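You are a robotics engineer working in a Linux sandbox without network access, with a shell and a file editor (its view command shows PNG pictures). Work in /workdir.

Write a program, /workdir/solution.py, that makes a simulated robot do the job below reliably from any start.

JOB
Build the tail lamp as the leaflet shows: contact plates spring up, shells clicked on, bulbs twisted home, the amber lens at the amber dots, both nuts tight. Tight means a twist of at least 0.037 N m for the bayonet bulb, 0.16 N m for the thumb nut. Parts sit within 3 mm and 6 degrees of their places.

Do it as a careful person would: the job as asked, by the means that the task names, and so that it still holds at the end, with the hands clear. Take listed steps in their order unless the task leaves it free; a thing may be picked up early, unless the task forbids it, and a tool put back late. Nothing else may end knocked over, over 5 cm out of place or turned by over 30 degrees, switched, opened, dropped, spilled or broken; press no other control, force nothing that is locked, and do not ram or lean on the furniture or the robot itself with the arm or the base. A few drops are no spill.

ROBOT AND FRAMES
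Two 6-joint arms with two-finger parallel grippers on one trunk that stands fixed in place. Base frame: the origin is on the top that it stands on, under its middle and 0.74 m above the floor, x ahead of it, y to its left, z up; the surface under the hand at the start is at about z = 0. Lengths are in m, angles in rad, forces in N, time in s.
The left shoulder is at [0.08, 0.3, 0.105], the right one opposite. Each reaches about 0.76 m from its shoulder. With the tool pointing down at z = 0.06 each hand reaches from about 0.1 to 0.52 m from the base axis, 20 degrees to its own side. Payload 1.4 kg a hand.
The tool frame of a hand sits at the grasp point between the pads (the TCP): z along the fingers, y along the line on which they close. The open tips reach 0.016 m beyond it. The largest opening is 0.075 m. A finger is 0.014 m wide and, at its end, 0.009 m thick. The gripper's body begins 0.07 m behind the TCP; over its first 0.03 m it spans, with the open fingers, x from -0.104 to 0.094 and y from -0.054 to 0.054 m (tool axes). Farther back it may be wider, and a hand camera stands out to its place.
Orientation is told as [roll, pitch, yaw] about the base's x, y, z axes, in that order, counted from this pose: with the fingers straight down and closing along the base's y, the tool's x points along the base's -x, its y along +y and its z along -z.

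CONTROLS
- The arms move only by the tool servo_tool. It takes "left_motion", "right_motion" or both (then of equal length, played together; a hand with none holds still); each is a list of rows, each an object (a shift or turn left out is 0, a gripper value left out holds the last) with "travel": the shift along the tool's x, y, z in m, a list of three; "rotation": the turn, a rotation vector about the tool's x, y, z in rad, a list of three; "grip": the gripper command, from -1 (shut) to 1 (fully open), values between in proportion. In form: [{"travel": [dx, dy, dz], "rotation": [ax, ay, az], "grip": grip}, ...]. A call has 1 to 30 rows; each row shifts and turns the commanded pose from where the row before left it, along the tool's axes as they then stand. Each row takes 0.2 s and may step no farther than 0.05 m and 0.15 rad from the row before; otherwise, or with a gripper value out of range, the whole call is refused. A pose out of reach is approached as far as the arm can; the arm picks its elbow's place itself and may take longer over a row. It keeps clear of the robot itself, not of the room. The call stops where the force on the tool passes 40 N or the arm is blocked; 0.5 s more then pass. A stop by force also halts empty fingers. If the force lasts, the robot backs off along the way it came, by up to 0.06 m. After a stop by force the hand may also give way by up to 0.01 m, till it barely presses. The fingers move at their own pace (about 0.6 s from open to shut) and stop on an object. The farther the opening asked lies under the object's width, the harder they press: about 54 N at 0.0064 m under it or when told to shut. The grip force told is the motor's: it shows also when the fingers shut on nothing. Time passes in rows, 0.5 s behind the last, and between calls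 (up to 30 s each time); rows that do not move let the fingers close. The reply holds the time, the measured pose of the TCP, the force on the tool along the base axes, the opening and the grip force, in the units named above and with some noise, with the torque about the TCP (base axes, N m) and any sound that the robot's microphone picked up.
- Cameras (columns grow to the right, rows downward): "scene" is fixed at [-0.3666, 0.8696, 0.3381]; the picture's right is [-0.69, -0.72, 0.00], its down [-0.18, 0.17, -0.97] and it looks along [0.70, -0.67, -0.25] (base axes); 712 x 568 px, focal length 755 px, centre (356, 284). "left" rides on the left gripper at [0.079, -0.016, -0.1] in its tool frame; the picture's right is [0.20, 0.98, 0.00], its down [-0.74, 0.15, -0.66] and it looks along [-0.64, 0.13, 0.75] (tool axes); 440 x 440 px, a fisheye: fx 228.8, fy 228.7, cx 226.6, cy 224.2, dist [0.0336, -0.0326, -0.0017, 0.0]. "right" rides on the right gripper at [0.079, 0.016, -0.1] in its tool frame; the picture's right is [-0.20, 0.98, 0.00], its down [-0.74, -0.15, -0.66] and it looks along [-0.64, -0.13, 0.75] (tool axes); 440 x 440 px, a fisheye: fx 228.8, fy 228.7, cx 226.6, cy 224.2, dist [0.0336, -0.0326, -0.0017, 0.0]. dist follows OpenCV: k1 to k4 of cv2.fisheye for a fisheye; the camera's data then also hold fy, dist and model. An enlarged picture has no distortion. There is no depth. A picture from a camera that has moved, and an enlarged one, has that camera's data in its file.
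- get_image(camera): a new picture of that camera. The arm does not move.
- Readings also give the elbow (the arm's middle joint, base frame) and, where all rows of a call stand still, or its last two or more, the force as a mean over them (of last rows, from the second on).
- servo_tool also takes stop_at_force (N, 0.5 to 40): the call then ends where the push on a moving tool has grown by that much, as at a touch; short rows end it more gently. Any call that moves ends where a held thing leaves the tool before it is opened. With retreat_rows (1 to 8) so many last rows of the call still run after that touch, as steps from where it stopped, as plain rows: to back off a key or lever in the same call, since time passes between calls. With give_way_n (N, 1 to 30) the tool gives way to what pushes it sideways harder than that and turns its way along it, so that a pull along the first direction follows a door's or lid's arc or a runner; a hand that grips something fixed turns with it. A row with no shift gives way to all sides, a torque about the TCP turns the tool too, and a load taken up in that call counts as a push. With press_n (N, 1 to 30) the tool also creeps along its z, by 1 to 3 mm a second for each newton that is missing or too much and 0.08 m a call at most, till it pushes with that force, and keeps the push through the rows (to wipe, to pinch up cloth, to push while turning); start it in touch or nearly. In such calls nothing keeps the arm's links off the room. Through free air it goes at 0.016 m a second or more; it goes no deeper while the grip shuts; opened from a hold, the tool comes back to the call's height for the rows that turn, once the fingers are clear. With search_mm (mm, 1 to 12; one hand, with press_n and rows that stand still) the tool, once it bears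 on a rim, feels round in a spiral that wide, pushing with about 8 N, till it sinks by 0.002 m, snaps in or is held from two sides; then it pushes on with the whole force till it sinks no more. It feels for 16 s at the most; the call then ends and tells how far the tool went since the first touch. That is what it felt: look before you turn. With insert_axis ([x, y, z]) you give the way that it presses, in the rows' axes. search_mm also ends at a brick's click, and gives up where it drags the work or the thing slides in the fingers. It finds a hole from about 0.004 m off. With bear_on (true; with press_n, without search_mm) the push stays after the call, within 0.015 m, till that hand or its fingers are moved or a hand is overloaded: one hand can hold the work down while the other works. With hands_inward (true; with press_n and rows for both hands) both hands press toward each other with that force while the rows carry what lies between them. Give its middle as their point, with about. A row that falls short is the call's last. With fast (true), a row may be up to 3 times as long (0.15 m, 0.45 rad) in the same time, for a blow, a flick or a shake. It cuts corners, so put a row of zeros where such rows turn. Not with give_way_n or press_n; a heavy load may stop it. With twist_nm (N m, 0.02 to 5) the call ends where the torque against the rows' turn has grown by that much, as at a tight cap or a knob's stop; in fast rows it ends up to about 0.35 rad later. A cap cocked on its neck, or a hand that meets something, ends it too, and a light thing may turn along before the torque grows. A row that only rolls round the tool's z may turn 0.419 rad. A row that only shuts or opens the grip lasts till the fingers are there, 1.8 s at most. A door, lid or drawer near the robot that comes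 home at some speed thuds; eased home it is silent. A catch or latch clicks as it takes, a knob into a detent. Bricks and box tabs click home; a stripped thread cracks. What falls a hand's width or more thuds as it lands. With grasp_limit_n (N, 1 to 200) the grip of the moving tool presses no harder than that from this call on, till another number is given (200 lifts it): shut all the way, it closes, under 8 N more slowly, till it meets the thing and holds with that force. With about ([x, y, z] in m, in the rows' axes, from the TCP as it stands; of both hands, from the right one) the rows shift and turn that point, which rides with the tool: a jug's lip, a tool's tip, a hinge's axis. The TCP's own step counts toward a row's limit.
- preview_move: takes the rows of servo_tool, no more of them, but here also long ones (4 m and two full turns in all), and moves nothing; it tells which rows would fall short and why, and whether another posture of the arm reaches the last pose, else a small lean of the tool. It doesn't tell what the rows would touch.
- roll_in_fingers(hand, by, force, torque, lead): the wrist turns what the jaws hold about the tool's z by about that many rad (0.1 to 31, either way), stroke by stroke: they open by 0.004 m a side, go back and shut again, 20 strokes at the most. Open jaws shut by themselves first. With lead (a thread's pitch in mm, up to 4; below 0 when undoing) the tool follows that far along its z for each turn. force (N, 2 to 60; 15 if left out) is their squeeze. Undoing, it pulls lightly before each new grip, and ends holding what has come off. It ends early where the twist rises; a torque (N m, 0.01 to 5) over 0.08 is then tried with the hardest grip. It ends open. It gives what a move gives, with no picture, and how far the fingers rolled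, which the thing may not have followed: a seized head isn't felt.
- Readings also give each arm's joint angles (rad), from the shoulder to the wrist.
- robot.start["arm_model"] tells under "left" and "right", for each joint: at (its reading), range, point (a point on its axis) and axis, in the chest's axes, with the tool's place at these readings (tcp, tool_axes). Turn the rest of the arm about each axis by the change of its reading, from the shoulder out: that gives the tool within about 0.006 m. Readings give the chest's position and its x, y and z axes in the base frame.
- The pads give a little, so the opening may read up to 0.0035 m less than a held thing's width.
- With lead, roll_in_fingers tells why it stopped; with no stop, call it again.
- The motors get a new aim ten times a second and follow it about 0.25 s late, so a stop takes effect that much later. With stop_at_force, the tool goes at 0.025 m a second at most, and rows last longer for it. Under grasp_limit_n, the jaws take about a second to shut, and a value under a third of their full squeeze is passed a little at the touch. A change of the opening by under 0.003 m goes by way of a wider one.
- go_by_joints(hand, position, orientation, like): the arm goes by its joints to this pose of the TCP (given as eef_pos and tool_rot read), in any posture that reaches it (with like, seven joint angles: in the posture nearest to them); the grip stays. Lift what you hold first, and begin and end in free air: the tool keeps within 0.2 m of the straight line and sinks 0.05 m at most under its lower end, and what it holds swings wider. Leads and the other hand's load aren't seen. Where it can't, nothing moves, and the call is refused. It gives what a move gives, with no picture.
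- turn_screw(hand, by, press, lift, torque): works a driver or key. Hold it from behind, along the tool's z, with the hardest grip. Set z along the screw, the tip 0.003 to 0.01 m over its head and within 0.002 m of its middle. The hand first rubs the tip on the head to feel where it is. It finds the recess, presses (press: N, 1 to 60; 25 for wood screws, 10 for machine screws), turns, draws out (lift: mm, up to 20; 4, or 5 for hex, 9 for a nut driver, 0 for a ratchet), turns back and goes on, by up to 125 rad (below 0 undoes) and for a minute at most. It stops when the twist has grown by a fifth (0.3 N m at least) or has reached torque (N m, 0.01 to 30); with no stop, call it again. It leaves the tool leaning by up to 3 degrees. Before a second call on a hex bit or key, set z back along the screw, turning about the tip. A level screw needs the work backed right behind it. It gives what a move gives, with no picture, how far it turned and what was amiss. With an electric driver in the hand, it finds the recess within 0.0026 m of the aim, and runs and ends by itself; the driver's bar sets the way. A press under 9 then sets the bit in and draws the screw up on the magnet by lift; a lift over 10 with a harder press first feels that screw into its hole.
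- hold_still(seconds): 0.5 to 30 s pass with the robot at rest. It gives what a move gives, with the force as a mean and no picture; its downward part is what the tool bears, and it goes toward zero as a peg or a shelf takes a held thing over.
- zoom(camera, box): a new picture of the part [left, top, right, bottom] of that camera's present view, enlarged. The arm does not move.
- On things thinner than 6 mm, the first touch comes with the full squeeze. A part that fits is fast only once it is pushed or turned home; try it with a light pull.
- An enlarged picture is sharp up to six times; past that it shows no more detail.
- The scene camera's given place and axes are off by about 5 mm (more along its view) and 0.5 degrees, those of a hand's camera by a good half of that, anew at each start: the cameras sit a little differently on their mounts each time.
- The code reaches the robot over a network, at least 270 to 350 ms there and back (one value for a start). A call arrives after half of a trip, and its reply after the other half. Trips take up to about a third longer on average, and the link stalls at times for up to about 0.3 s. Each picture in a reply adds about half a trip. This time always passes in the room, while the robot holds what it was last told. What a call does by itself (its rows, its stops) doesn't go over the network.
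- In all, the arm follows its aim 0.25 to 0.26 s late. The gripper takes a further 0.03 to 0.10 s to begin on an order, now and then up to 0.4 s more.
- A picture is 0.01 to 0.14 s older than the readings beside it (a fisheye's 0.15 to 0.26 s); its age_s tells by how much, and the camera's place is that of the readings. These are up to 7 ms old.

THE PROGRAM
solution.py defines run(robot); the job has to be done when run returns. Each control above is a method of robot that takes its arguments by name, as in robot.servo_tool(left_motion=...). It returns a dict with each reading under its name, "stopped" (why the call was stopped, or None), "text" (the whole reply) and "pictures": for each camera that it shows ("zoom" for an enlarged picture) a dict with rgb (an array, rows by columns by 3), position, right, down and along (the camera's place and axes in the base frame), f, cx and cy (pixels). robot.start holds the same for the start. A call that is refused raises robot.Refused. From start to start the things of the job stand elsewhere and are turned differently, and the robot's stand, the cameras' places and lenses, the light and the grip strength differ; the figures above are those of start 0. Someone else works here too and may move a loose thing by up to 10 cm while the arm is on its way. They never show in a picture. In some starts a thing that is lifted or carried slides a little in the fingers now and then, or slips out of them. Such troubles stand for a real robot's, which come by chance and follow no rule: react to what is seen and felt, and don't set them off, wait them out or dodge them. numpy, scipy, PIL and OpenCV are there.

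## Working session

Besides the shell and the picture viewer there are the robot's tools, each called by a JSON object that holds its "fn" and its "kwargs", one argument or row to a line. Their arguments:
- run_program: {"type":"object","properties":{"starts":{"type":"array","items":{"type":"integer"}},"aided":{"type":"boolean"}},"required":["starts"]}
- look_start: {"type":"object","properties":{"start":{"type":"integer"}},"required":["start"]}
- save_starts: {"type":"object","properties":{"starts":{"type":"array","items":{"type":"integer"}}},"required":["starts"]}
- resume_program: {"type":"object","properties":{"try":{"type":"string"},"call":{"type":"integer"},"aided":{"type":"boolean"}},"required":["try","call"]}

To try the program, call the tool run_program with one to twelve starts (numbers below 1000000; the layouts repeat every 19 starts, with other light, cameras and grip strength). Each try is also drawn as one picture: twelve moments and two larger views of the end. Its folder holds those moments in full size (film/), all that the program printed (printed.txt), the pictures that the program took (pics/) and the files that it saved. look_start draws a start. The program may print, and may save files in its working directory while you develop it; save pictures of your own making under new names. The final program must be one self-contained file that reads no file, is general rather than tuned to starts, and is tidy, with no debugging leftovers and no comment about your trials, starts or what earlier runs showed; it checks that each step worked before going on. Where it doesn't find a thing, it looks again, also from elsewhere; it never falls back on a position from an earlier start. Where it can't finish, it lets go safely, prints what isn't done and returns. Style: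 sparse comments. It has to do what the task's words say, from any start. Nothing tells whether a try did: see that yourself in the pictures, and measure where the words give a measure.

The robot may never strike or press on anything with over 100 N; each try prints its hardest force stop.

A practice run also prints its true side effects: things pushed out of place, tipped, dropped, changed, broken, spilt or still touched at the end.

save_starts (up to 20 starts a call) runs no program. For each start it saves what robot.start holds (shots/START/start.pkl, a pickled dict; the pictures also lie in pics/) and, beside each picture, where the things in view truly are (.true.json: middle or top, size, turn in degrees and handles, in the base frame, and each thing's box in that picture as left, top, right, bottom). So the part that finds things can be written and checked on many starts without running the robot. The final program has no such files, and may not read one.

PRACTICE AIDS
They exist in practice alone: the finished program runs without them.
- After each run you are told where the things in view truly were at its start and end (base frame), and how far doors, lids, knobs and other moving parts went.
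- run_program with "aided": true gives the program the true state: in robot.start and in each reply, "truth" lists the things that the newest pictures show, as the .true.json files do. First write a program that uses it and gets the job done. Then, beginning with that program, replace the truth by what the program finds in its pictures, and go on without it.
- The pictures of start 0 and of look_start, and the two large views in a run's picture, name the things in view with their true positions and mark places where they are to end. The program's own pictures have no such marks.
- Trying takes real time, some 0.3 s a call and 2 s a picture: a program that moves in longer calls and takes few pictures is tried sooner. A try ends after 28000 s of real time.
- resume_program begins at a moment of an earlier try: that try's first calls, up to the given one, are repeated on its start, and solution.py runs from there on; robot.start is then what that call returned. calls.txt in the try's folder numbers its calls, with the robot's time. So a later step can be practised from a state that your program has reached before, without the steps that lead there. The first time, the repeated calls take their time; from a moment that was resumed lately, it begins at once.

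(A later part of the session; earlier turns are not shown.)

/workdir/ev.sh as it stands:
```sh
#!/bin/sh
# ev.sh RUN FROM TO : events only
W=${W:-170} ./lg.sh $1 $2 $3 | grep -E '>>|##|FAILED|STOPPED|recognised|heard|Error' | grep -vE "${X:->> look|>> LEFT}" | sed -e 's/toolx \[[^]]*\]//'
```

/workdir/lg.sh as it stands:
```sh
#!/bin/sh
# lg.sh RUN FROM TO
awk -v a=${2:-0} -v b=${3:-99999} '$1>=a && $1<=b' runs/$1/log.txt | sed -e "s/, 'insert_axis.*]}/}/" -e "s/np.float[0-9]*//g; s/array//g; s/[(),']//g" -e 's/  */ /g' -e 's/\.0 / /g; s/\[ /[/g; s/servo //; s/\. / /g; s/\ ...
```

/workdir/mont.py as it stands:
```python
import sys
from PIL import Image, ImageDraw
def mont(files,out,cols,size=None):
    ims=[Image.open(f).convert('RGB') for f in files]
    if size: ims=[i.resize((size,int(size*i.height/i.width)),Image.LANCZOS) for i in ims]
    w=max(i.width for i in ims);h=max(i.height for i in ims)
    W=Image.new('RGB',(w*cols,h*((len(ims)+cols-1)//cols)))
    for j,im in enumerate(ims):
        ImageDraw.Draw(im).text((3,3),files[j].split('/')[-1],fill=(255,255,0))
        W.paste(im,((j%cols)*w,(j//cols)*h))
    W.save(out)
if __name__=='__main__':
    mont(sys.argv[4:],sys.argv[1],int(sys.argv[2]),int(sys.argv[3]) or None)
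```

```bash
cd /workdir; cat dev/dv.py; ls runs | tail -30; ls dev
```

```text
import sys,pickle,glob,json
from PIL import Image
for _f in sorted(glob.glob('/workdir/src/[a-y]_*.py')): exec(compile(open(_f).read(),_f,'exec'))
np.set_printoptions(linewidth=200,suppress=True,precision=2)
def rpy(r): return Rotation.from_euler('xyz',r).as_matrix()@TOOL_DOWN
_M={}
def load(run,name):
    if run not in _M: _M[run]=pickle.load(open(f'/workdir/runs/{run}/meta.pkl','rb'))
    m=_M[run][name];v=View(dict(m,rgb=np.array(Image.open(f'/workdir/runs/{run}/{name}.png').convert('RGB'))));v.st=m['st'];return v
def draw(v,items,k=1.5,gamma=.7,crop=None):
    im=cv2.resize((255*(v.rgb/255)**gamma).astype('uint8'),None,fx=k,fy=k,interpolation=cv2.INTER_CUBIC)
    for it in items:
        U=in_picture(v,*it)[1] if isinstance(it,tuple) else it
        for u in U:
            if np.abs(u).max()<3000: cv2.circle(im,tuple(np.round(((u+.5)*k-.5)*16).astype(int).tolist()),10,(255,0,255),-1,cv2.LINE_AA,4)
    return im
def label(im,t): cv2.putText(im,str(t),(3,14),0,.45,(255,255,0),1,cv2.LINE_AA);return im
def tile(ims,cols,out='/tmp/a.png'):
    h=max(i.shape[0] for i in ims);w=max(i.shape[1] for i in ims);W=np.zeros((h*((len(ims)+cols-1)//cols),w*cols,3),'uint8')
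    for j,i in enumerate(ims): W[j//cols*h:j//cols*h+i.shape[0],j%cols*w:j%cols*w+i.shape[1]]=i
    Image.fromarray(W).save(out)
def calib(make,g,obs,free,sig=1.0,iters=(6,5,4,3,3,2,2),report=True):
    """obs: list of [views,pose,prior,mean]; refines model parameters g[free] by scoring edge offsets."""
    g0=dict(g);g=dict(g)
    for L in iters:
        H=np.eye(len(free))/sig**2;b=np.array([(g0[a]-g[a]) for a in free])/sig**2
        for o in obs:
            views,pose,prior,mean=o[:4];mk=lambda g:make(g,*o[4:]);m=mk(g)
            f=fit_edges(views,m,pose,prior,L,mean);o[1]=pose=f.pose;A=np.zeros((6+len(free),)*2);c=np.zeros(6+len(free));A[:6,:6]=prior;c[:6]=-prior@pose.minus(mean)
            for v in views:
                P,u,n,ch=in_picture(v,m,pose)
                if len(u)<5: continue
                off,s=find_edges(v,m,u,n,ch,L)
                sl=np.column_stack([((v.pixels(P+e*1e-5)-u)*n).sum(1) for e in np.eye(3)])*1e5;J=[sl,np.cross(P-pose.p,sl)]
                for a in free:
                    u2=in_picture(v,mk(dict(g,**{a:g[a]+1e-3})),pose)[1]
                    d=u2[np.argmin(norm(u[:,None]-u2[None]),1)]-u;d[norm(d)>.05]=0
                    J.append((d*n).sum(1)[:,None]*1e3)
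                J=np.hstack(J);w=(s>0)/(1+(off/(L/3))**2)**2/1.0
                A+=J.T@(J*w[:,None]);c+=J.T@(w*off)
            S=A[6:,:6]@np.linalg.inv(A[:6,:6]);H+=A[6:,6:]-S@A[:6,6:];b+=c[6:]-S@c[:6];o.append if 0 else None
            o_share=f.share
        for a,x in zip(free,np.linalg.solve(H,b)): g[a]+=x
    if report: print({a:round(float(g[a]),2) for a in g})
    return g
MODELS=dict(shell=SHELL,lens=LENS,bulb=BULB,nut=NUT,stud=STUD,Plate=PLATE,Bezel=BEZEL,Lamp=LAMP)
def pic(run,n):
    calls=[int(l.split()[0]) for l in open(f'/workdir/runs/{run}/calls.txt') if l.split()[-1] in('zoom','get_image')]
    fs=[x for x in sorted(glob.glob(f'/workdir/runs/{run}/pics/*.png'),key=lambda x:int(x.split('/')[-1].split('_')[0]))];f=fs[calls.index(n)-len(calls)]
    return View(dict(json.load(open(f[:-4]+'.json')),rgb=np.array(Image.open(f).convert('RGB'))))
def case(path):
    run=path.split('/')[-3];n,name=path.split('/')[-1][:-4].split('_');d=pickle.load(open(path,'rb'));v=pic(run,int(n));v.pose=Pose(d[0],d[1])
    v.hidden=np.unpackbits(d[6])[:v.hidden.size].reshape(v.hidden.shape);v.n=int(n)
    return v,MODELS.get(name),Pose(d[2],d[3]),Pose(d[4],d[5]),d[7],d[8],d[9]
SC=np.array([MM]*3+[DEG]*3)
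020_start9
021_start0
021_start12
021_start2
021_start6
022_start2
023_start12
023_start3
023_start6
023_start7
024_start0
024_start2
024_start5
024_start8
024_start9
025_start0
025_start8
025_start9
026_start0
026_start10
026_start12
026_start13
026_start17
026_start18
026_start3
026_start4
026_start6
026_start7
026_start8
026_start9
bias.py
dv.py
e1.py
e2.py
e3.py
e4.py
e5.py
fits.pkl
g.pkl
geo0.py
kin0.py
lib0.py
m1.py
m10.py
m11.py
m12.py
m13.py
m14.py
m15.py
m16.py
m17.py
m18.py
m19.py
m2.py
m20.py
m21.py
m22.py
m23.py
m24.py
m25.py
m26.py
m27.py
m28.py
m3.py
m30.py
m31.py
m32.py
m33.py
m34.py
m35.py
m36.py
m4.py
m5.py
m6.py
m7.py
m8.py
m9.py
mock.py
off.py
pose6.pkl
rec.py
s0.py
s1.py
strokes.py
t1.py
x1.py
x10.py
x11.py
x12.py
x13.py
x14.py
x2.py
x24.py
x25.py
x26.py
x3.py
x4.py
x5.py
x6.py
x7.py
x8.py
x9.py
```

View /workdir/start0/pics/000_scene.png

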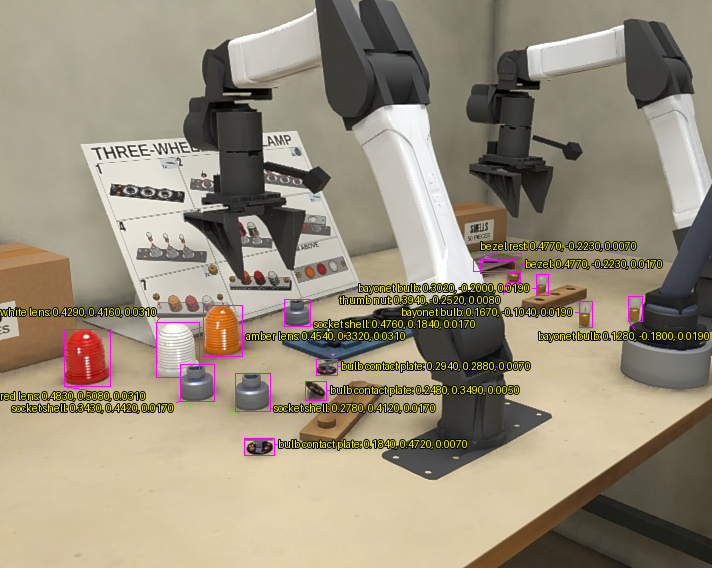

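```bash
cd /workdir; for s in 3 6 7 12 13 9 8 18 17 4; do echo "== $s"; grep -E 'settled' runs/026_start$s/log.txt | head -3 | sed -e 's/  */ /g' | cut -c1-140; done; for s in 6 13 9; do echo "=== $s"; X='zzz' W=150 ./ev.sh 026_start$s | grep -E 'bezel|nut|stroke|FAILED' | head -32; done
```

```text
== 3
67 settled [ 0. 0.4 0.4 -0.2 -0.1 0.1] lead [ 0.1 -0.6 0.4 -0.2 -0.1 -0.2]
95 settled [-0.3 -0. 0.3 0. 0. 0.1] lead [ 0.5 0.3 1.1 -0.2 -0.5 -0.2]
105 settled [-0.6 -0.4 0.7 0. -0.1 -0.2] lead [ 0.8 -2.5 -0.4 -0.1 -0.4 -0.4]
== 6
65 settled [ 0.3 0. 0.1 -0.2 0. 0.1] lead [-0.1 0.6 0.5 0.2 0. 0.2]
92 settled [-0.2 -0. -0.7 0.2 -0.1 0. ] lead [ 1.4 0.6 2.5 -0.2 -0.3 -0. ]
120 settled [ 0.3 -0.7 1. 0.2 -0.2 -0.2] lead [ 0.7 -0.1 0.5 -0.1 -0.1 0.2]
== 7
66 settled [-0.4 0.3 -0.3 0. -0.1 0. ] lead [ 2.1 -0.1 2.7 0.4 -0.4 -0.3]
96 settled [ 0.1 -0.1 -0.6 -0.1 -0.1 0.3] lead [ 1.1 0.9 0.6 0.2 -0.1 -0.1]
== 12
68 settled [ 0.2 0. 1.5 0. -0. -0.1] lead [ 0.2 2. 0.7 0.2 -0.5 0.1]
98 settled [-0. -0.3 2.3 -0. 0. -0. ] lead [ 2.3 -1.7 2.6 -0.5 -0.2 -0. ]
127 settled [ 0.3 -0.6 0.5 -0.2 -0.1 -0.1] lead [-1.6 1.8 -1.8 0.1 0. 0.1]
== 13
68 settled [-0.6 -0.4 -1. -0.1 0. -0. ] lead [ 0.2 1.8 0.6 0.2 -0.2 0. ]
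77 settled [-0. 0.2 1. 0.3 0.2 0.1] lead [ 4.4 2.7 -1.6 -0.1 -0.9 -0.2]
87 settled [ 3.2 -0.8 0.3 -0.1 0. 0.1] lead [-8.4 7.1 -1.1 0.5 -0.8 -0.1]
== 9
70 settled [ 0.2 -0.3 1.2 -0. 0. 0. ] lead [ 0.8 -0.6 1.8 0.1 -0.3 -0.1]
98 settled [0.5 0. 0.6 0. 0.1 0. ] lead [ 1.1 -0.2 1.8 -0.1 -0.2 0.1]
127 settled [-0.1 1.6 -2.4 0.2 0.1 -0.2] lead [ 1.3 -0.3 7.2 -0.4 -0.4 -0. ]
== 8
69 settled [ 0.2 -0.6 0.8 -0.1 -0.1 -0.1] lead [ 0.8 0.1 2.8 -0.2 -0.3 0. ]
97 settled [ 1. -1.5 -0.5 -0.1 -0.1 0. ] lead [-0. 1.6 1.5 -0.1 0.1 0. ]
142 settled [-0.6 0.5 -0.1 -0. -0. -0.1] lead [ 0.2 2.6 0.9 -0.1 -0.1 0.1]
== 18
85 settled [ 0.3 0. -0.1 0.1 -0.2 -0.1] lead [ 1.3 0.2 0.7 0.2 -0.1 0. ]
114 settled [ 0.4 0. 0.1 0.1 -0.2 -0.2] lead [ 0.7 0.5 0.6 0.1 -0. 0.2]
141 settled [-0.5 -0. -0.8 -0.1 -0.1 0. ] lead [ 0.8 -0. 0.7 -0.2 -0.3 -0.2]
== 17
66 settled [-0.2 -0.1 -0.9 0. -0. 0. ] lead [ 0.4 -0.5 0.4 -0.3 0. -0. ]
92 settled [ 0.3 0.7 0.1 0.2 -0.2 -0.1] lead [ 0.9 0. 0.8 -0. -0. 0.2]
102 settled [ 1. 0.4 -0.6 -0.1 -0.2 0.3] lead [-7. 4.2 1.9 -0.1 -0.2 -0.1]
== 4
65 settled [ 0.6 0.9 1.3 0. -0.1 0.1] lead [-0.1 -0.1 0.2 -0.2 -0. -0.1]
92 settled [ 0.3 0.7 0.3 -0. -0.2 0.2] lead [ 0.2 0.9 0.3 -0.1 -0.1 0.1]
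120 settled [-0.7 -0.2 -1. 0.1 -0.2 -0.1] lead [ 0.5 1.6 0.2 0.1 -0.1 0.2]
=== 6
143 FAILED in run the white lens does not go into its place
195 FAILED in run the white lens does not go into its place
244 FAILED in run the white lens does not go into its place
278 ## examine bezel [408.1 -123.9 12 ] 1.00
281 ## take bezel [406.4 -122.3 13.1] tilt 0 left cost 1.8 lean 30 final
292 >> look bezel 0 l est [-90.8 1 94.7] tilt 1  true
295 >> look bezel 0 l est [-0.2 1.1 77.9] tilt 0  true 0 1 78 -90 0
297 >> look bezel 0 l est [-1 1.1 71.1] tilt 1  true 0 2 72 -90 0
299 >> look bezel 0 l est [-0.7 0.5 66.2] tilt 0  true 0 2 66 -90 0
301 >> look bezel 0 l est [-1.2 -0.3 59.3] tilt 0  true -1 1 59 -90 0
303 >> look bezel 0 l est [-1.5 1.1 54.7] tilt 0  true -1 2 55 -90 1
305 >> look bezel 0 l est [-0.9 0.8 52.4] tilt 1  true -1 1 51 -90 1
307 >> look bezel 0 l est [-0.3 -0.5 46 ] tilt 8  true -1 -1 29 -90 8
313 >> STUCK bezel 0 l est [-1.1 -0.7 27.8] tilt 4  true -1 1 23 -90 5
316 >> look bezel 0 l est [-4.6 4.3 45.3] tilt 1  true -4 3 44 -89 2
322 >> STUCK bezel 0 l est [-0.9 4.1 27 ] tilt 4  true -2 1 24 -90 4
325 >> look bezel 0 l est [-3.2 7.4 42.6] tilt 3  true -3 4 44 -89 2
331 >> STUCK bezel 0 l est [1.7 4 28.5] tilt 5  true -1 1 22 -90 4
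332 FAILED in run the bezel does not go into its place
339 ## examine bezel [441.4 -97.7 14.6] 1.00
342 ## take bezel [446.1 -97 12.4] tilt 0 left cost 2.6 lean 30 final
354 >> look bezel 0 l est [-105.4 -18.5 104.1] tilt 0  true
357 >> look bezel 0 l est [-8.8 -0.2 84.1] tilt 0  true -10 -2 84 -90 0
359 >> look bezel 0 l est [-5.5 1.3 74 ] tilt 0  true -6 -1 74 -90 0
361 >> look bezel 0 l est [-2.7 1.2 66.3] tilt 0  true -3 -1 67 -90 0
363 >> look bezel 0 l est [-1.6 0.8 60.9] tilt 0  true -2 0 61 -90 0
365 >> look bezel 0 l est [-1.1 1.6 55.2] tilt 0  true -1 0 55 -90 0
367 >> look bezel 0 l est [0.1 1 49.6] tilt 0  true 0 0 50 -90 1
369 >> look bezel 0 l est [-0.7 0.9 43.2] tilt 0  true -1 -1 43 -90 1
374 >> entered bezel 0 l est [0.8 0.3 23 ] tilt 0  true 0 0 23 -90 1
380 >> LEFT bezel 0 l est [0 2 46.4] tilt 0  true 0 0 23 -90 0
380 ## examine thumb nut [284.7 -9.8 7.6] 0.93
=== 13
91 FAILED in run the amber lens does not go into its place
142 FAILED in run the amber lens does not go into its place
192 FAILED in run the amber lens does not go into its place
243 FAILED in run the amber lens does not go into its place
=== 9
135 ## examine bezel [460 -423.8 15.6] 1.00
138 ## take bezel [462.5 -422.5 17.2] tilt 0 right cost 0.8 lean 10 final
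148 >> look bezel 0 r est [-90.1 0.1 93 ] tilt 8  true
151 >> look bezel 0 r est [-2 0.9 78.4] tilt 1  true -2 0 75 90 1
153 >> look bezel 0 r est [-1.8 0.9 74 ] tilt 3  true -1 1 66 90 3
155 >> look bezel 0 r est [-1.2 0.8 70.9] tilt 5  true -1 0 56 90 6
157 >> look bezel 0 r est [-2 0.3 64.8] tilt 8  true -2 0 44 90 9
159 >> look bezel 0 r est [-1.5 -1.5 64.2] tilt 8  true -1 0 47 92 9
160 FAILED in run the right hand did not get where it was sent
163 FAILED in put_down the right hand did not get where it was sent
167 FAILED in put_down the right hand did not get where it was sent
170 ## examine bezel [466 -422.8 18.1] 1.00
172 ## take bezel [465.8 -423.4 18.7] tilt 0 right cost 0.8 lean 10 final
182 >> look bezel 0 r est [-90.4 -1.1 88 ] tilt 1  true
185 >> look bezel 0 r est [0.2 -0.1 79.8] tilt 2  true 0 0 74 90 3
187 >> look bezel 0 r est [0.4 -1 79.2] tilt 2  true 0 0 75 90 2
189 >> look bezel 0 r est [0.5 -1.8 72.8] tilt 2  true 1 0 74 89 2
190 FAILED in run the right hand did not get where it was sent
197 ## examine bezel [468.6 -420.9 19.5] 1.00
199 ## take bezel [469 -422.4 18.3] tilt 0 right cost 0.8 lean 10 final
210 >> look bezel 0 r est [-89.8 0 89.9] tilt 0  true
213 >> look bezel 0 r est [-0.7 1 77.3] tilt 1  true -1 2 74 90 1
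215 >> look bezel 0 r est [-1.3 1.4 70.9] tilt 0  true -1 2 68 90 1
217 >> look bezel 0 r est [-1.9 -0.7 67.7] tilt 1  true -2 1 65 90 1
219 >> look bezel 0 r est [-5.8 -2.9 61 ] tilt 5  true -5 -2 47 90 6
221 >> look bezel 0 r est [3.4 3.9 52.4] tilt 1  true 3 5 50 90 1
223 >> look bezel 0 r est [-0.4 1 48.8] tilt 0  true -1 1 46 90 1
225 >> look bezel 0 r est [0.4 2.3 46.6] tilt 0  true 0 2 44 90 1
229 >> STUCK bezel 0 r est [0.2 0.2 27.8] tilt 0  true 1 1 26 90 1
232 >> look bezel 0 r est [3 2.3 43.5] tilt 0  true 2 1 41 90 1
236 >> STUCK bezel 0 r est [0.1 -1.4 28.3] tilt 1  true 1 -1 26 90 1
239 >> look bezel 0 r est [-2.4 0.9 43.4] tilt 1  true -2 1 42 90 1
```

```bash
cd /workdir; W=190 ./lg.sh 026_start6 380 470 | grep -v ' fit ' | cut -c1-200 | head -70; grep -l thumb runs/02[1-6]*/log.txt | xargs grep -c 'take thumb'
```

```text
380 >> LEFT bezel 0 l est [0 2 46.4] tilt 0 toolx [0 0.9] true 0 0 23 -90 0
380 == checkpoint bezel0 cpu 139
380 ## examine thumb nut [284.7 -9.8 7.6] 0.93
381 l 12 t999 [298.6 -17.7 77 ] F [-4 5 -2] w74.9 
383 recognised thumb nut 0.83 [288.4 -12.1 -5.9] 0
383 FAILED in advance the thumb nut cannot be reached
383 ## examine thumb nut [288.4 -12.1 7.6] 1.00
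384 l 5 t1010 [296.7 -11.9 78.1] F [5 -5 0] w74.9 
386 recognised thumb nut 0.82 [287.6 -13.4 -5.5] 0
386 FAILED in advance the thumb nut cannot be reached
386 ## examine thumb nut [287.6 -13.4 7.6] 1.00
387 l 5 t1020 [292.3 -15.2 81.7] F [5 -5 2] w74.9 
389 recognised thumb nut 0.89 [287.9 -13.9 -6.4] 0
389 FAILED in advance the thumb nut cannot be reached
389 ## examine thumb nut [287.9 -13.9 7.6] 1.00
390 l 5 t1031 [289.1 -16 85.3] F [3 -4 2] w74.9 
392 recognised thumb nut 0.85 [288 -13.4 -6.5] 0
392 FAILED in advance the thumb nut cannot be reached
392 ## examine thumb nut [288 -13.4 7.6] 1.00
393 l 5 t1041 [289.8 -15.3 87 ] F [4 -5 2] w74.9 
395 recognised thumb nut 0.89 [288.8 -12.9 -6.3] 0
395 FAILED in advance the thumb nut cannot be reached
395 ## examine thumb nut [288.8 -12.9 7.6] 1.00
396 l 5 t1051 [290.5 -14.2 88.3] F [0 -1 2] w74.9 
398 recognised thumb nut 0.87 [289.4 -11.9 -6.3] 0
398 FAILED in advance the thumb nut cannot be reached
398 ## examine thumb nut [289.4 -11.9 7.6] 1.00
399 l 5 t1062 [289.1 -13.2 85.7] F [4 -6 0] w74.9 
401 recognised thumb nut 0.84 [288.9 -13.1 -6.2] 0
401 FAILED in advance the thumb nut cannot be reached
401 STOPPED budget thumb nut
runs/021_start0/log.txt:0
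runs/021_start12/log.txt:0
runs/021_start2/log.txt:0
runs/023_start12/log.txt:12
runs/023_start6/log.txt:10
runs/023_start7/log.txt:0
runs/026_start3/log.txt:1
runs/026_start6/log.txt:0
runs/026_start9/log.txt:7
```

```bash
cd /workdir; n=$(grep -m1 'take thumb' runs/023_start12/log.txt | cut -d' ' -f1); W=150 ./lg.sh 023_start12 $n $((n+40)) | cut -c1-170 | head -60; echo; n=$(grep -m1 'take thumb' runs/026_start9/log.txt | cut -d' ' -f1); W=150 ./lg.sh 026_start9 $n $((n+36)) | head -60
```

```text
596 fit nut 0.77 109 [395.6 -429.2 -2.4] d [-0.2 0.6 -2.4 0.2 0.8 -0 ]
596 fit bulb 0.33 52 [389.4 -424.6 -3.4] d [-5.6 4.7 -3.4 0.1 -0.2 0 ]
596 fit nut 0.50 88 [400.7 -431.5 13.5] d [0.7 0.7 1.7 -0.1 -0.1 3.4]
596 fit nut 0.42 73 [402 -430.6 12.4] d [1.2 -0.2 0.6 -0 -0.1 -1.9]
596 fit nut 0.45 101 [396.7 -430.1 15.5] d [0.9 -0.3 0.4 0.2 0.1 -0 ]
596 fit nut 0.43 75 [399 -433.4 14.1] d [0.2 0.5 2.3 0 0 3.9]
596 recognised thumb nut 0.77 [395.6 -429.2 -2.4] 0
596 ## take thumb nut [395.6 -429.2 5.2] tilt 0 right cost 1.1 lean 0 final
597 r 9 t1194 [392.8 -428.4 45.9] F [-1 0 2] w45.7 
598 fit nut 0.78 109 [394.1 -429.9 -3.7] d [-1.5 -0.7 -1.3 0.3 0.3 -0 ]
599 r 8 t1198 [394.8 -430.9 25.5] F [2 -1 1] w45.7 
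600 fit nut 0.89 125 [393.8 -430.7 -4.1] d [-0.3 -0.9 -0.4 0 -0.1 -0 ]
601 r 7 t1201 [392.5 -430.3 18.5] F [-2 1 0] w45.7 
602 r 8 t1203 [393.1 -430.5 17.8] F [-6 1 2] w45.6 
603 r 1 t1205 [393.8 -430.6 17.9] F [-5 2 2] w22.6 {grasp_limit_n: 35} 
604 r 3 t1207 [394.8 -431 32 ] F [0 0 -4] w22.6 
605 fit nut 0.87 87 [391.9 -428.2 12.6] d [-1.9 2.7 0.5 1.3 0.3 -0 ]
606 r 30 t1216 [374.9 -117.5 117 ] F [4 3 2] w22.6 
607 r 4 t1217 [361.7 -93.5 69 ] F [0 1 1] w22.6 
608 fit Lamp 0.67 80 [359.4 -211.9 -0.8] d [-0.7 2.5 -0.8 0.3 0 0.1]
609 fit nut 0.93 91 [366.2 -96 49.5] d [0.3 -0.2 0.5 -0.1 -0.3 -0 ]
609 >> look thumb_nut 125 r est [0.7 -6.2 49.5] tilt 1 toolx [0.8 -0.5] true 3 -5 49 -157 3
610 r 8 t1222 [365.6 -87.3 58.3] F [3 2 1] w22.6 
611 fit Lamp 0.67 82 [359 -214.2 0 ] d [-0.9 0.4 0 0 0.1 0 ]
612 fit nut 0.91 89 [368.2 -90.6 39.5] d [0.4 -0.3 0.5 -0.2 -0.4 0 ]
612 >> look thumb_nut 125 r est [2.5 -0.6 39.5] tilt 1 toolx [0.8 -0.5] true 4 1 39 -156 4
613 r 8 t1226 [363.8 -87.7 57.3] F [4 4 0] w22.6 
614 r 8 t1228 [363.7 -86.8 59 ] F [5 3 -1] w22.6 
615 r 8 t1231 [361.6 -88.4 57.8] F [3 2 -2] w22.6 
616 r 5 t1233 [364.5 -86.6 56.9] F [-5 -4 -1] w22.6 
617 r 8 t1236 [364.2 -86.8 55.2] F [-4 -3 1] w22.6 {press_n: 4} 
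618 >> STUCK thumb_nut 125 r est [1.4 1.5 35.9] tilt 0 toolx [0.8 -0.5] true 1 3 36 -156 4
619 r 2 t1237 [364.2 -86.9 55.4] F [2 2 4] w22.6 
620 r 5 t1239 [362.3 -87.2 59.6] F [-2 -1 -1] w22.6 
621 fit Lamp 0.66 73 [359.7 -214.3 -0.1] d [-0.2 0.4 -0.1 0.1 -0 -0 ]
622 fit nut 0.95 93 [363.8 -90.7 40 ] d [0.1 -0.1 0.2 0 -0.2 -0 ]
622 >> look thumb_nut 125 r est [-2 -0.9 40 ] tilt 0 toolx [0.8 -0.5] true -1 1 39 -156 4
623 r 8 t1244 [364.3 -87.6 59.7] F [-5 -4 -2] w22.6 
624 r 8 t1246 [362.8 -88.4 57.8] F [-1 -2 -2] w22.6 
625 r 8 t1249 [362.9 -87.3 59.8] F [-1 -2 -1] w22.6 
626 r 5 t1250 [362.1 -89.4 55.1] F [-5 -4 1] w22.6 
627 r 8 t1253 [362.2 -89.7 54.5] F [2 2 10] w22.6 {press_n: 4} 
628 >> entered thumb_nut 125 r est [-0.4 -1.6 35.4] tilt 0 toolx [0.8 -0.5] true 0 0 36 -157 4
629 r 2 t1255 [363.8 -88 54.8] F [-3 -4 -3] w22.6 
630 r 7 t1258 [366.2 -84.2 55.1] F [-6 -4 0] w22.6 
630 >> stroke 0..47 Tz 0.04 t6 -0.27 lag -2.0
631 >> turned thumb_nut 125 r est [1.4 2.6 36 ] tilt 1 toolx [0.2 -1 ] true 0 2 37 157 1
632 r 7 t1261 [369 -84.9 55.3] F [-6 -5 -2] w22.6 
632 >> stroke 47..94 Tz 0.01 t6 -0.11 lag -1.6
633 r 7 t1263 [369.4 -87.4 55 ] F [6 4 3] w22.6 
633 >> stroke 94..141 Tz 0.06 t6 -0.05 lag -1.9
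634 r 7 t1265 [366.6 -88.9 54.8] F [3 2 1] w22.6 
634 >> stroke 141..188 Tz 0.08 t6 -0.05 lag -1.3
635 r 1 t1267 [369.2 -88.4 55.1] F [-4 -4 -1] w31.7 
636 r 26 t1273 [360.5 -89.8 54.2] F [4 4 0] w31.7 
636 >> stroke 188 Tz -0.10 t6 0.16 lag 1.8

292 fit nut 0.75 106 [266.7 -262.9 -1.5] d [-0.9 0.2 -1.5 -0.1 0.5 0 ]
292 fit bulb 0.32 50 [258.8 -262.9 -0.2] d [-8 0.2 -0.2 0.1 0 0 ]
292 fit nut 0.46 102 [267.2 -263 17.4] d [-0.4 0.2 2.3 0.1 0.2 0 ]
292 fit nut 0.43 79 [275.9 -260.6 9.2] d [3.3 0.6 -2.4 0 -0.2 -1 ]
292 fit nut 0.48 88 [261.2 -252.6 12.3] d [-2.1 3.2 0.7 0.2 0.1 2.1]
292 fit nut 0.43 77 [272.7 -262.2 14.3] d [-0.2 1 2.7 0 -0 3.5]
292 recognised thumb nut 0.75 [266.7 -262.9 -1.5] 0
292 ## take thumb nut [266.7 -262.9 7.6] tilt 0 right cost 3.1 lean 0 final
293 r 7 t722 [264.1 -262.5 49.9] F [0 0 2] w45.7 
294 fit nut 0.70 99 [266 -261.8 -1.8] d [-0.6 1.1 -1.8 0 0.3 0 ]
295 r 5 t725 [264.1 -262.7 29.9] F [1 1 3] w45.7 
296 fit nut 0.85 120 [266.1 -261.3 -2.1] d [0.1 0.5 -0.3 0.1 0.2 0 ]
297 r 5 t728 [266.7 -262.1 19.5] F [0 -1 2] w45.7 
298 r 1 t730 [266.4 -261.7 19 ] F [5 -1 4] w22.3 {grasp_limit_n: 35} 
299 r 6 t732 [267.6 -262.3 40.9] F [1 0 -3] w22.3 
300 fit nut 0.91 88 [267.9 -261.8 20.3] d [-0.5 -0.1 -0.3 -0.3 1.2 0 ]
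301 r 28 t740 [370 18.1 67.6] F [0 0 1] w22.3 
302 fit Lamp 0.58 71 [365.2 -105.1 0.5] d [-0.4 1.2 0.5 0.2 -0.1 0.1]
303 fit stud 1.00 12 [368.6 18.1 0.4] d [0.2 -0.4 0.4 0.1 -0 -0.1]
303 fit nut 0.97 94 [369.4 18.2 45.6] d [0.1 -0 0 -0.2 -0.7 0 ]
303 >> look thumb_nut 125 r est [1 -0.2 45.6] tilt 1 toolx [1 -0.3] true 2 0 48 -121 2
304 r 3 t743 [369.7 18.5 59.9] F [2 2 2] w22.3 
305 fit Lamp 0.55 67 [365.2 -106.3 0.2] d [-0.4 0.2 0.2 0.1 -0 0 ]
306 fit stud 0.00 0 [368.4 18.4 0 ] d [0 0 0 0 0 0.]
306 fit nut 0.96 93 [369 19.5 38.7] d [0.1 -0.1 0.1 -0.1 -0.3 -0 ]
306 >> look thumb_nut 125 r est [0.6 1.2 38.7] tilt 1 toolx [1 -0.3] true 2 2 41 -120 2
307 r 3 t746 [368.8 19.6 58.8] F [-6 -6 -3] w22.3 
308 r 6 t748 [368 19.6 56.9] F [3 2 2] w22.3 
309 r 7 t751 [367.5 17 59 ] F [-3 -4 -1] w22.3 
309 settled [-0.9 -1.4 -1.3 -0.2 0.2 -0.2] lead [2.7 6.1 8.3 1.7 -1.7 -0 ]
310 r 8 t753 [367.4 16.8 54.9] F [0 0 3] w22.3 {press_n: 4} 
311 r 20 t770 [369.5 16.3 49.4] F [0 5 14] w22.3 {press_n: 8 search_mm: 3} [the right tool went since the first touch: [0.0018 0.0004 -0.0044]]
312 >> STUCK thumb_nut 125 r est [1.6 -1.9 28.7] tilt 1 toolx [1 -0.3] true 1 -1 34 -120 0
313 r 3 t772 [369.7 16.6 50.5] F [3 4 7] w22.3 
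314 r 6 t775 [367.6 20 61.4] F [-6 -6 -4] w22.3 
315 fit Lamp 0.44 52 [365.8 -106.6 -0.2] d [0.3 -0 -0.2 -0 0 0.1]
316 fit stud 0.53 59 [371.8 16.4 -1.9] d [3.4 -2 -1.9 -0.2 -0 -0.3]
316 fit nut 0.95 90 [365.9 21.6 41.6] d [-0.5 0.3 1.1 -0.1 -0.3 -0 ]
316 >> look thumb_nut 125 r est [-2.5 3.2 41.6] tilt 1 toolx [1 -0.3] true 1 -1 44 -120 2
317 r 4 t778 [368.7 18.7 58.7] F [-7 -6 -3] w22.3 
317 settled [-0.4 0.6 -0.4 0 0.1 -0 ] lead [3.3 4.8 10.5 1.2 -1.4 -0 ]
318 r 8 t781 [368.3 19.1 57.8] F [0 0 5] w22.3 {press_n: 4} 
319 r 20 t798 [369.1 18.5 54.3] F [2 4 10] w22.3 {press_n: 8 search_mm: 4} [the right tool went since the first touch: [0.0006 0 -0.0034]]
320 >> STUCK thumb_nut 125 r est [0 0.6 34.8] tilt 1 toolx [1 -0.3] true -1 -1 41 -119 2
321 r 3 t800 [369 18.8 54.9] F [5 5 4] w22.3 
322 r 5 t802 [367 15.1 64 ] F [-5 -6 -2] w22.3 
323 fit Lamp 0.40 48 [366.8 -106.4 0.1] d [1.2 0.1 0.1 0.1 -0.1 -0 ]
324 fit stud 0.34 26 [370.6 22.2 1.1] d [2.2 3.8 1.1 0.5 -0.4 0.2]
324 fit nut 0.86 81 [363.6 16.9 46.3] d [-1.4 0.6 2.2 0.1 0.1 -0 ]
324 >> look thumb_nut 125 r est [-4.7 -1.6 46.3] tilt 1 toolx [1 -0.3] true -1 -8 50 -120 2
325 r 5 t806 [370.8 15.1 57.2] F [-1 1 2] w22.3 
326 r 6 t808 [370.5 16.3 57.2] F [4 4 6] w22.3 
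327 r 6 t810 [369.5 16.8 57.3] F [4 5 6] w22.3 
327 settled [-0.9 -0.8 0.4 -0.1 0.1 0.1] lead [4.8 9.5 9.9 1.8 -1.2 -0 ]
328 r 8 t812 [369.7 16.8 57.3] F [3 4 6] w22.3 {press_n: 4} 
```

```bash
cd /workdir; cat src/c_models.py; ls runs/026_start6/fit | grep -E '^(30[0-9]|36[0-9])'
```

```text
# ---------------------------------------------------------------- the things (sizes in mm)

class Model:
    linear = False
    faintest = 0.035
    rough = 0.0
    scale = 1.0


class Round(Model):
    """A turned part: its outer profile as (radius, height) pairs from the foot up, and the circles that show."""

    def __init__(self, profile, circles, bore=(0, 0), change=ANY, rough=0.0, scale=1.0):
        self.radii, self.heights = np.array(profile, float).T * MM
        self.radius, self.height = self.radii.max(), self.heights[-1]
        self.middle, self.scale = EZ * self.height / 2, scale
        self.circles, self.bore, self.change, self.rough = circles, np.array(bore) * MM, np.array(change), rough * MM

    def contains(self, points):
        r, z = norm(points[..., :2]), points[..., 2]
        solid = r < np.interp(z, self.heights, self.radii, left=0, right=0) - 0.15 * MM
        return solid & ~((r < self.bore[0] + 0.15 * MM) & (z > self.bore[1]))

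    def sides(self, eye):
        r, z = self.radii + self.rough, self.heights
        parts = []
        for r0, z0, r1, z1 in zip(r, z, r[1:], z[1:]):
            if z1 - z0 < 0.2 * MM:
                continue
            slope = (r1 - r0) / (z1 - z0)
            cosine = (r0 + slope * (eye[2] - z0)) / (norm(eye[:2]) + 1e-9)
            if abs(cosine) >= 1:
                continue
            count = int(np.hypot(r1 - r0, z1 - z0) / self.radius * 10) + 1
            for sign in (-1, 1):
                t = np.arctan2(eye[1], eye[0]) + sign * np.arccos(cosine)
                out = np.array([np.cos(t), np.sin(t), 0])
                parts.append(line((out * r0 + EZ * z0) / MM, (out * r1 + EZ * z1) / MM, count, out - slope * EZ))
        return parts

    def rims(self, eye):
        """The stretches of the profile's corners that lie on the outline."""
        r, z = np.r_[0, self.radii, 0], np.r_[0, self.heights, self.height]
        parts = []
        for i in range(1, len(r) - 1):
            ring = circle((0, 0, z[i] / MM), r[i] / MM, int(20 + 44 * r[i] / self.radius))
            facing = [(((z[k + 1] - z[k]) * ring.outward - (r[k + 1] - r[k]) * EZ) * (eye - ring.points)).sum(1) > 0
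                      for k in (i - 1, i)]
            convex = (r[i] - r[i - 1]) * (z[i + 1] - z[i]) > (r[i + 1] - r[i]) * (z[i] - z[i - 1])
            parts.append(select(ring, (facing[0] != facing[1]) & convex))
        return parts

    def edges(self, eye):
        creases = join([circle((0, 0, z), r, int(20 + 44 * r * MM / self.radius)) for r, z in self.circles])
        edges = join([creases] + self.sides(eye) + self.rims(eye))
        reach = np.linspace(0.15, 1, 24)[:, None] ** 2 * np.hypot(2 * self.radius, self.height)
        toward = unit(eye - edges.points)[:, None] * reach
        visible = ~self.contains(edges.points[:, None] + toward).any(1)
        grazing = ~self.contains(edges.points[:, None] - toward).any(1)
        visible[:len(creases.points)] &= ~grazing[:len(creases.points)]
        away = edges.points - self.middle
        normal = np.cross(edges.tangents, eye - edges.points)
        outward = unit(normal * np.sign((normal * away).sum(1))[:, None])
        return select(Edges(edges.points, edges.tangents, outward, grazing[:, None] * self.change), visible)

    def solids(self):
        rings = [spokes(20) * r + EZ * z for r, z in zip(self.radii, self.heights)]
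        return [np.vstack(pair) for pair in zip(rings, rings[1:])]


class Plate(Model):
    """The contact plate: a black disc with copper rivets and an upright T-shaped spring in the plane x = -3."""
    radius, height, middle, scale = 13.25 * MM, 14.2 * MM, EZ * 3 * MM, 0.978
    disc = Round([(12.95, 0), (13.25, 0.5), (13.25, 2.8), (12.4, 3.6)], [(2.5, 3.6)], change=DARKER)
    rivets = np.array([[8.57 * np.cos(a), 8.57 * np.sin(a), 0] for a in np.radians([130, 85, 41, -65, -115])])
    spring = np.array([(-3, k * y, z) for k in (-1, 1) for y, z in ((2.75, 3.6), (14.3, 11.1), (14.3, 14.2))]) * MM

    def hides(self, points, eye):
        """Whether the disc or the spring lies between the points and the eye."""
        a, ray = points / MM, (eye - points) / MM + 1e-9
        at_spring = a + ray * (-3 - a[:, :1]) / ray[:, :1]
        at_disc = a + ray * (1.8 - a[:, 2:]) / ray[:, 2:]
        y, z = np.abs(at_spring[:, 1]), at_spring[:, 2]
        behind_spring = (a[:, 0] + 3) * np.sign(ray[:, 0]) < -0.6
        behind_disc = (a[:, 2] - 1.8) * np.sign(ray[:, 2]) < -1.9
        return (behind_spring & (z > 3.6) & (z < 14.6) & (y < np.where(z > 10.7, 14.7, 3.1))
                | behind_disc & (norm(at_disc[:, :2]) < 13.5))

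    def edges(self, eye):
        rim = self.disc.edges(eye)
        parts = [select(rim, (norm(rim.points[:, :2]) > 10 * MM) & (rim.points[:, 1] < 12.5 * MM))]
        face = np.sign(eye[0] / MM + 3) * np.sign(eye[2] / MM - 12) * 0.35
        parts.append(line((-3 - face, -14.3, 14.2), (-3 - face, 14.3, 14.2), 20, EZ))
        for k in (-1, 1):
            parts += [line((-3 + face, k * 3, 11.1), (-3 + face, k * 14.3, 11.1), 8, -EZ),
                      line((-3, k * 14.3, 11.1), (-3, k * 14.3, 14.2), 4, k * EY),
                      line((-3, k * 2.75, 5), (-3, k * 2.75, 11), 6, k * EY)]
        if eye[2] > 0:
            parts += [circle(self.rivets[0] + EZ * 4.2, 2.35, 20, COPPER), line((-10.8, -2, 3.6), (-10.8, 2, 3.6), 8, -EX, -DARKER)]
            parts += [circle(centre + EZ * 3.7, 1.95, 20, COPPER) for centre in self.rivets[1:]]
            parts += [line((-10.8, k * 2.75, 3.6), (-5, k * 2.75, 3.6), 8, k * EY, -DARKER) for k in (-1, 1)]
        else:
            parts += [circle(centre - EZ * 0.1, 2.0, 20, COPPER) for centre in self.rivets]
        edges = join(parts)
        return select(edges, ~self.hides(edges.points, eye))

    def solids(self):
        return [np.vstack(self.disc.solids()), self.spring]


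def block(low, high):
    """The corners of a box and the middles of its edges and faces."""
    return np.array(list(itertools.product(*np.linspace(low, high, 3).T))) * MM


def rectangle(eye, half, top, bottom, counts, change=ANY):
    """The outline of a slab seen from above: the foot of its near sides and the top of its far ones."""
    sides = []
    for axis, sign in itertools.product((0, 1), (-1, 1)):
        out, along = np.eye(3)[axis] * sign, np.eye(3)[1 - axis] * half[1 - axis]
        middle = out * half[axis] + EZ * (bottom if eye @ out > half[axis] * MM else top)
        sides.append(line(middle - along * 0.95, middle + along * 0.95, counts[axis], out, change))
    return join(sides)


SOCKETS = (66, 0, -66)
STUDS = (125, -125)


class Lamp(Model):
    """The lamp's back in its blue jig; y runs along it toward the amber dots."""
    radius, middle = 120 * MM, EZ * 10 * MM

    def edges(self, eye):
        jig = rectangle(eye, (51.6, 164.9), 6.2, 2.5, (60, 20), BLUER)
        back = rectangle(eye, (28.55, 140.2), 14.25, 8.9, (90, 20), unit(DARKER - 0.8 * BLUER))
        x, y, z = np.abs(back.points.T) / MM
        free = np.where(x < 28, (z > 10) | (x > 21), np.where(z > 10, (y > 90) & (y < 98) | (abs(y - 33) < 8), y < 92))
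        parts = [jig, select(back, free)] + [circle((x, 108, 16), 5.84, 16, COPPER) for x in (-18, 18)]
        parts += [circle((x, y, 8.3), 3.2, 10) for x in (-43, 43) for y in (-156, 156)]
        return join(parts)

    def solids(self):
        return [block((-52, y, 0), (52, y + 55, 23)) for y in range(-165, 165, 55)]


class Bezel(Model):
    radius, height, middle = 100 * MM, 5 * MM, EZ * 2.5 * MM

    def edges(self, eye):
        parts = [rectangle(eye, (28.8, 137.9), 5, 0.2, (70, 16))]
        parts += [circle((0, y, 5), 23.6, 36) for y in SOCKETS] + [circle((0, y, 5), 4.15, 12) for y in STUDS]
        return join(parts)

    def solids(self):
        return [block((-29, y, 0), (29, y + 46, 5)) for y in range(-138, 138, 46)]


class Fingers(Model):
    """The gripper in its tool frame, at an opening."""
    radius, middle = 40 * MM, np.zeros(3)

    def __init__(self, opening):
        self.half = opening / MM / 2 + min(1.04, opening / MM)

    def edges(self, eye):
        parts = []
        for k in (-1, 1):
            def at(x, y, z):
                return x + 0.2, k * (y + self.half), z + 2.5
            parts += [line(at(6.16, 1.43, 14), at(6.73, 6.53, -15.2), 14, k * EY, DARKER),
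                      line(at(6.73, 6.53, -15.2), at(6.96, 11.9, -28.3), 14, k * EY, DARKER),
                      line(at(3.9, 0.8, 16), at(3.9, 1.8, 16), 6, EZ, DARKER),
                      line(at(-4.9, -0.85, 15), at(-38.8, -0.06, -30), 22, -k * EY, DARKER)]
        return join(parts)

    def solids(self):
        levels = [(18.5, -4, 2.2), (-12.5, -27, 6.8), (-27, -39, 12.5), (-48, -64, 26), (-62, -92, 42)]
        parts = [block((-95, y, -100), (9, y + 40, -62)) for y in range(-80, 80, 40)]
        for k in (-1, 1):
            cuts = [np.array([(front, -0.7, z), (back, -0.7, z), (back, 1, z), (front, thick, z), (0, thick, z)])
                    for (z, back, thick), front in zip(levels, (5, 7, 7.2, 8, 8))]
            parts += [(np.vstack(pair) + EY * self.half) * [MM, k * MM, MM] for pair in zip(cuts, cuts[1:])]
        return parts


SHELL = Round([(18.5, 0), (19, 0.5), (19, 19.75), (17.2, 22.1), (10.5, 22.11), (10.5, 33.7)],
              [(19, 0.5), (19, 19.75), (17.2, 22.1), (10.5, 33.7), (8.05, 32.7)], bore=(9, 20), scale=0.987)
LENS = Round([(26, 0), (26, 6.9), (23.07, 6.91), (22.58, 34), (21.27, 40), (19.95, 45), (17.2, 50), (14.5, 54),
              (10.2, 57.5), (5.7, 60), (0, 61.2)], [(26, 0), (26, 6.9)], scale=1.005)
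BULB = Round([(6.3, 0), (7.5, 0.8), (7.5, 17.8), (7.2, 18.3)]
             + [(9.57 * np.cos(t), 27 + 9.57 * np.sin(t)) for t in np.radians([-20, 0, 20, 40, 60, 80, 90])],
             [(7.5, 0.8), (7.5, 17.8)])
NUT = Round([(7.7, 0), (7.7, 3.79), (10.6, 3.8), (11.6, 4.8), (11.6, 15.1)],
            [(3.43, 0), (7.7, 0), (11.6, 4.8), (11.6, 15.1), (3.43, 15.1)], bore=(3.43, 0), rough=0.35)
STUD = Round([(3, 28), (3, 36.5), (2.5, 37)], [(2.5, 37)])
PLATE, BEZEL, LAMP = Plate(), Bezel(), Lamp()


301_Bezel.jpg
301_Bezel.pkl
301_Lamp.jpg
301_Lamp.pkl
303_Bezel.jpg
303_Bezel.pkl
303_Lamp.jpg
303_Lamp.pkl
305_Bezel.jpg
305_Bezel.pkl
305_Lamp.jpg
305_Lamp.pkl
307_Bezel.jpg
307_Bezel.pkl
307_Lamp.jpg
307_Lamp.pkl
361_Bezel.jpg
361_Bezel.pkl
361_Lamp.jpg
361_Lamp.pkl
363_Bezel.jpg
363_Bezel.pkl
363_Lamp.jpg
363_Lamp.pkl
365_Bezel.jpg
365_Bezel.pkl
365_Lamp.jpg
365_Lamp.pkl
367_Bezel.jpg
367_Bezel.pkl
367_Lamp.jpg
367_Lamp.pkl
369_Bezel.jpg
369_Bezel.pkl
369_Lamp.jpg
369_Lamp.pkl
```

```bash
cd /workdir; python3 mont.py /tmp/a.png 3 440 runs/026_start6/fit/303_Bezel.jpg runs/026_start6/fit/305_Bezel.jpg runs/026_start6/fit/307_Bezel.jpg runs/026_start6/fit/303_Lamp.jpg runs/026_start6/fit/365_Bezel.jpg runs/026_start6/fit/367_Bezel.jpg
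```

```text
(no output)
```

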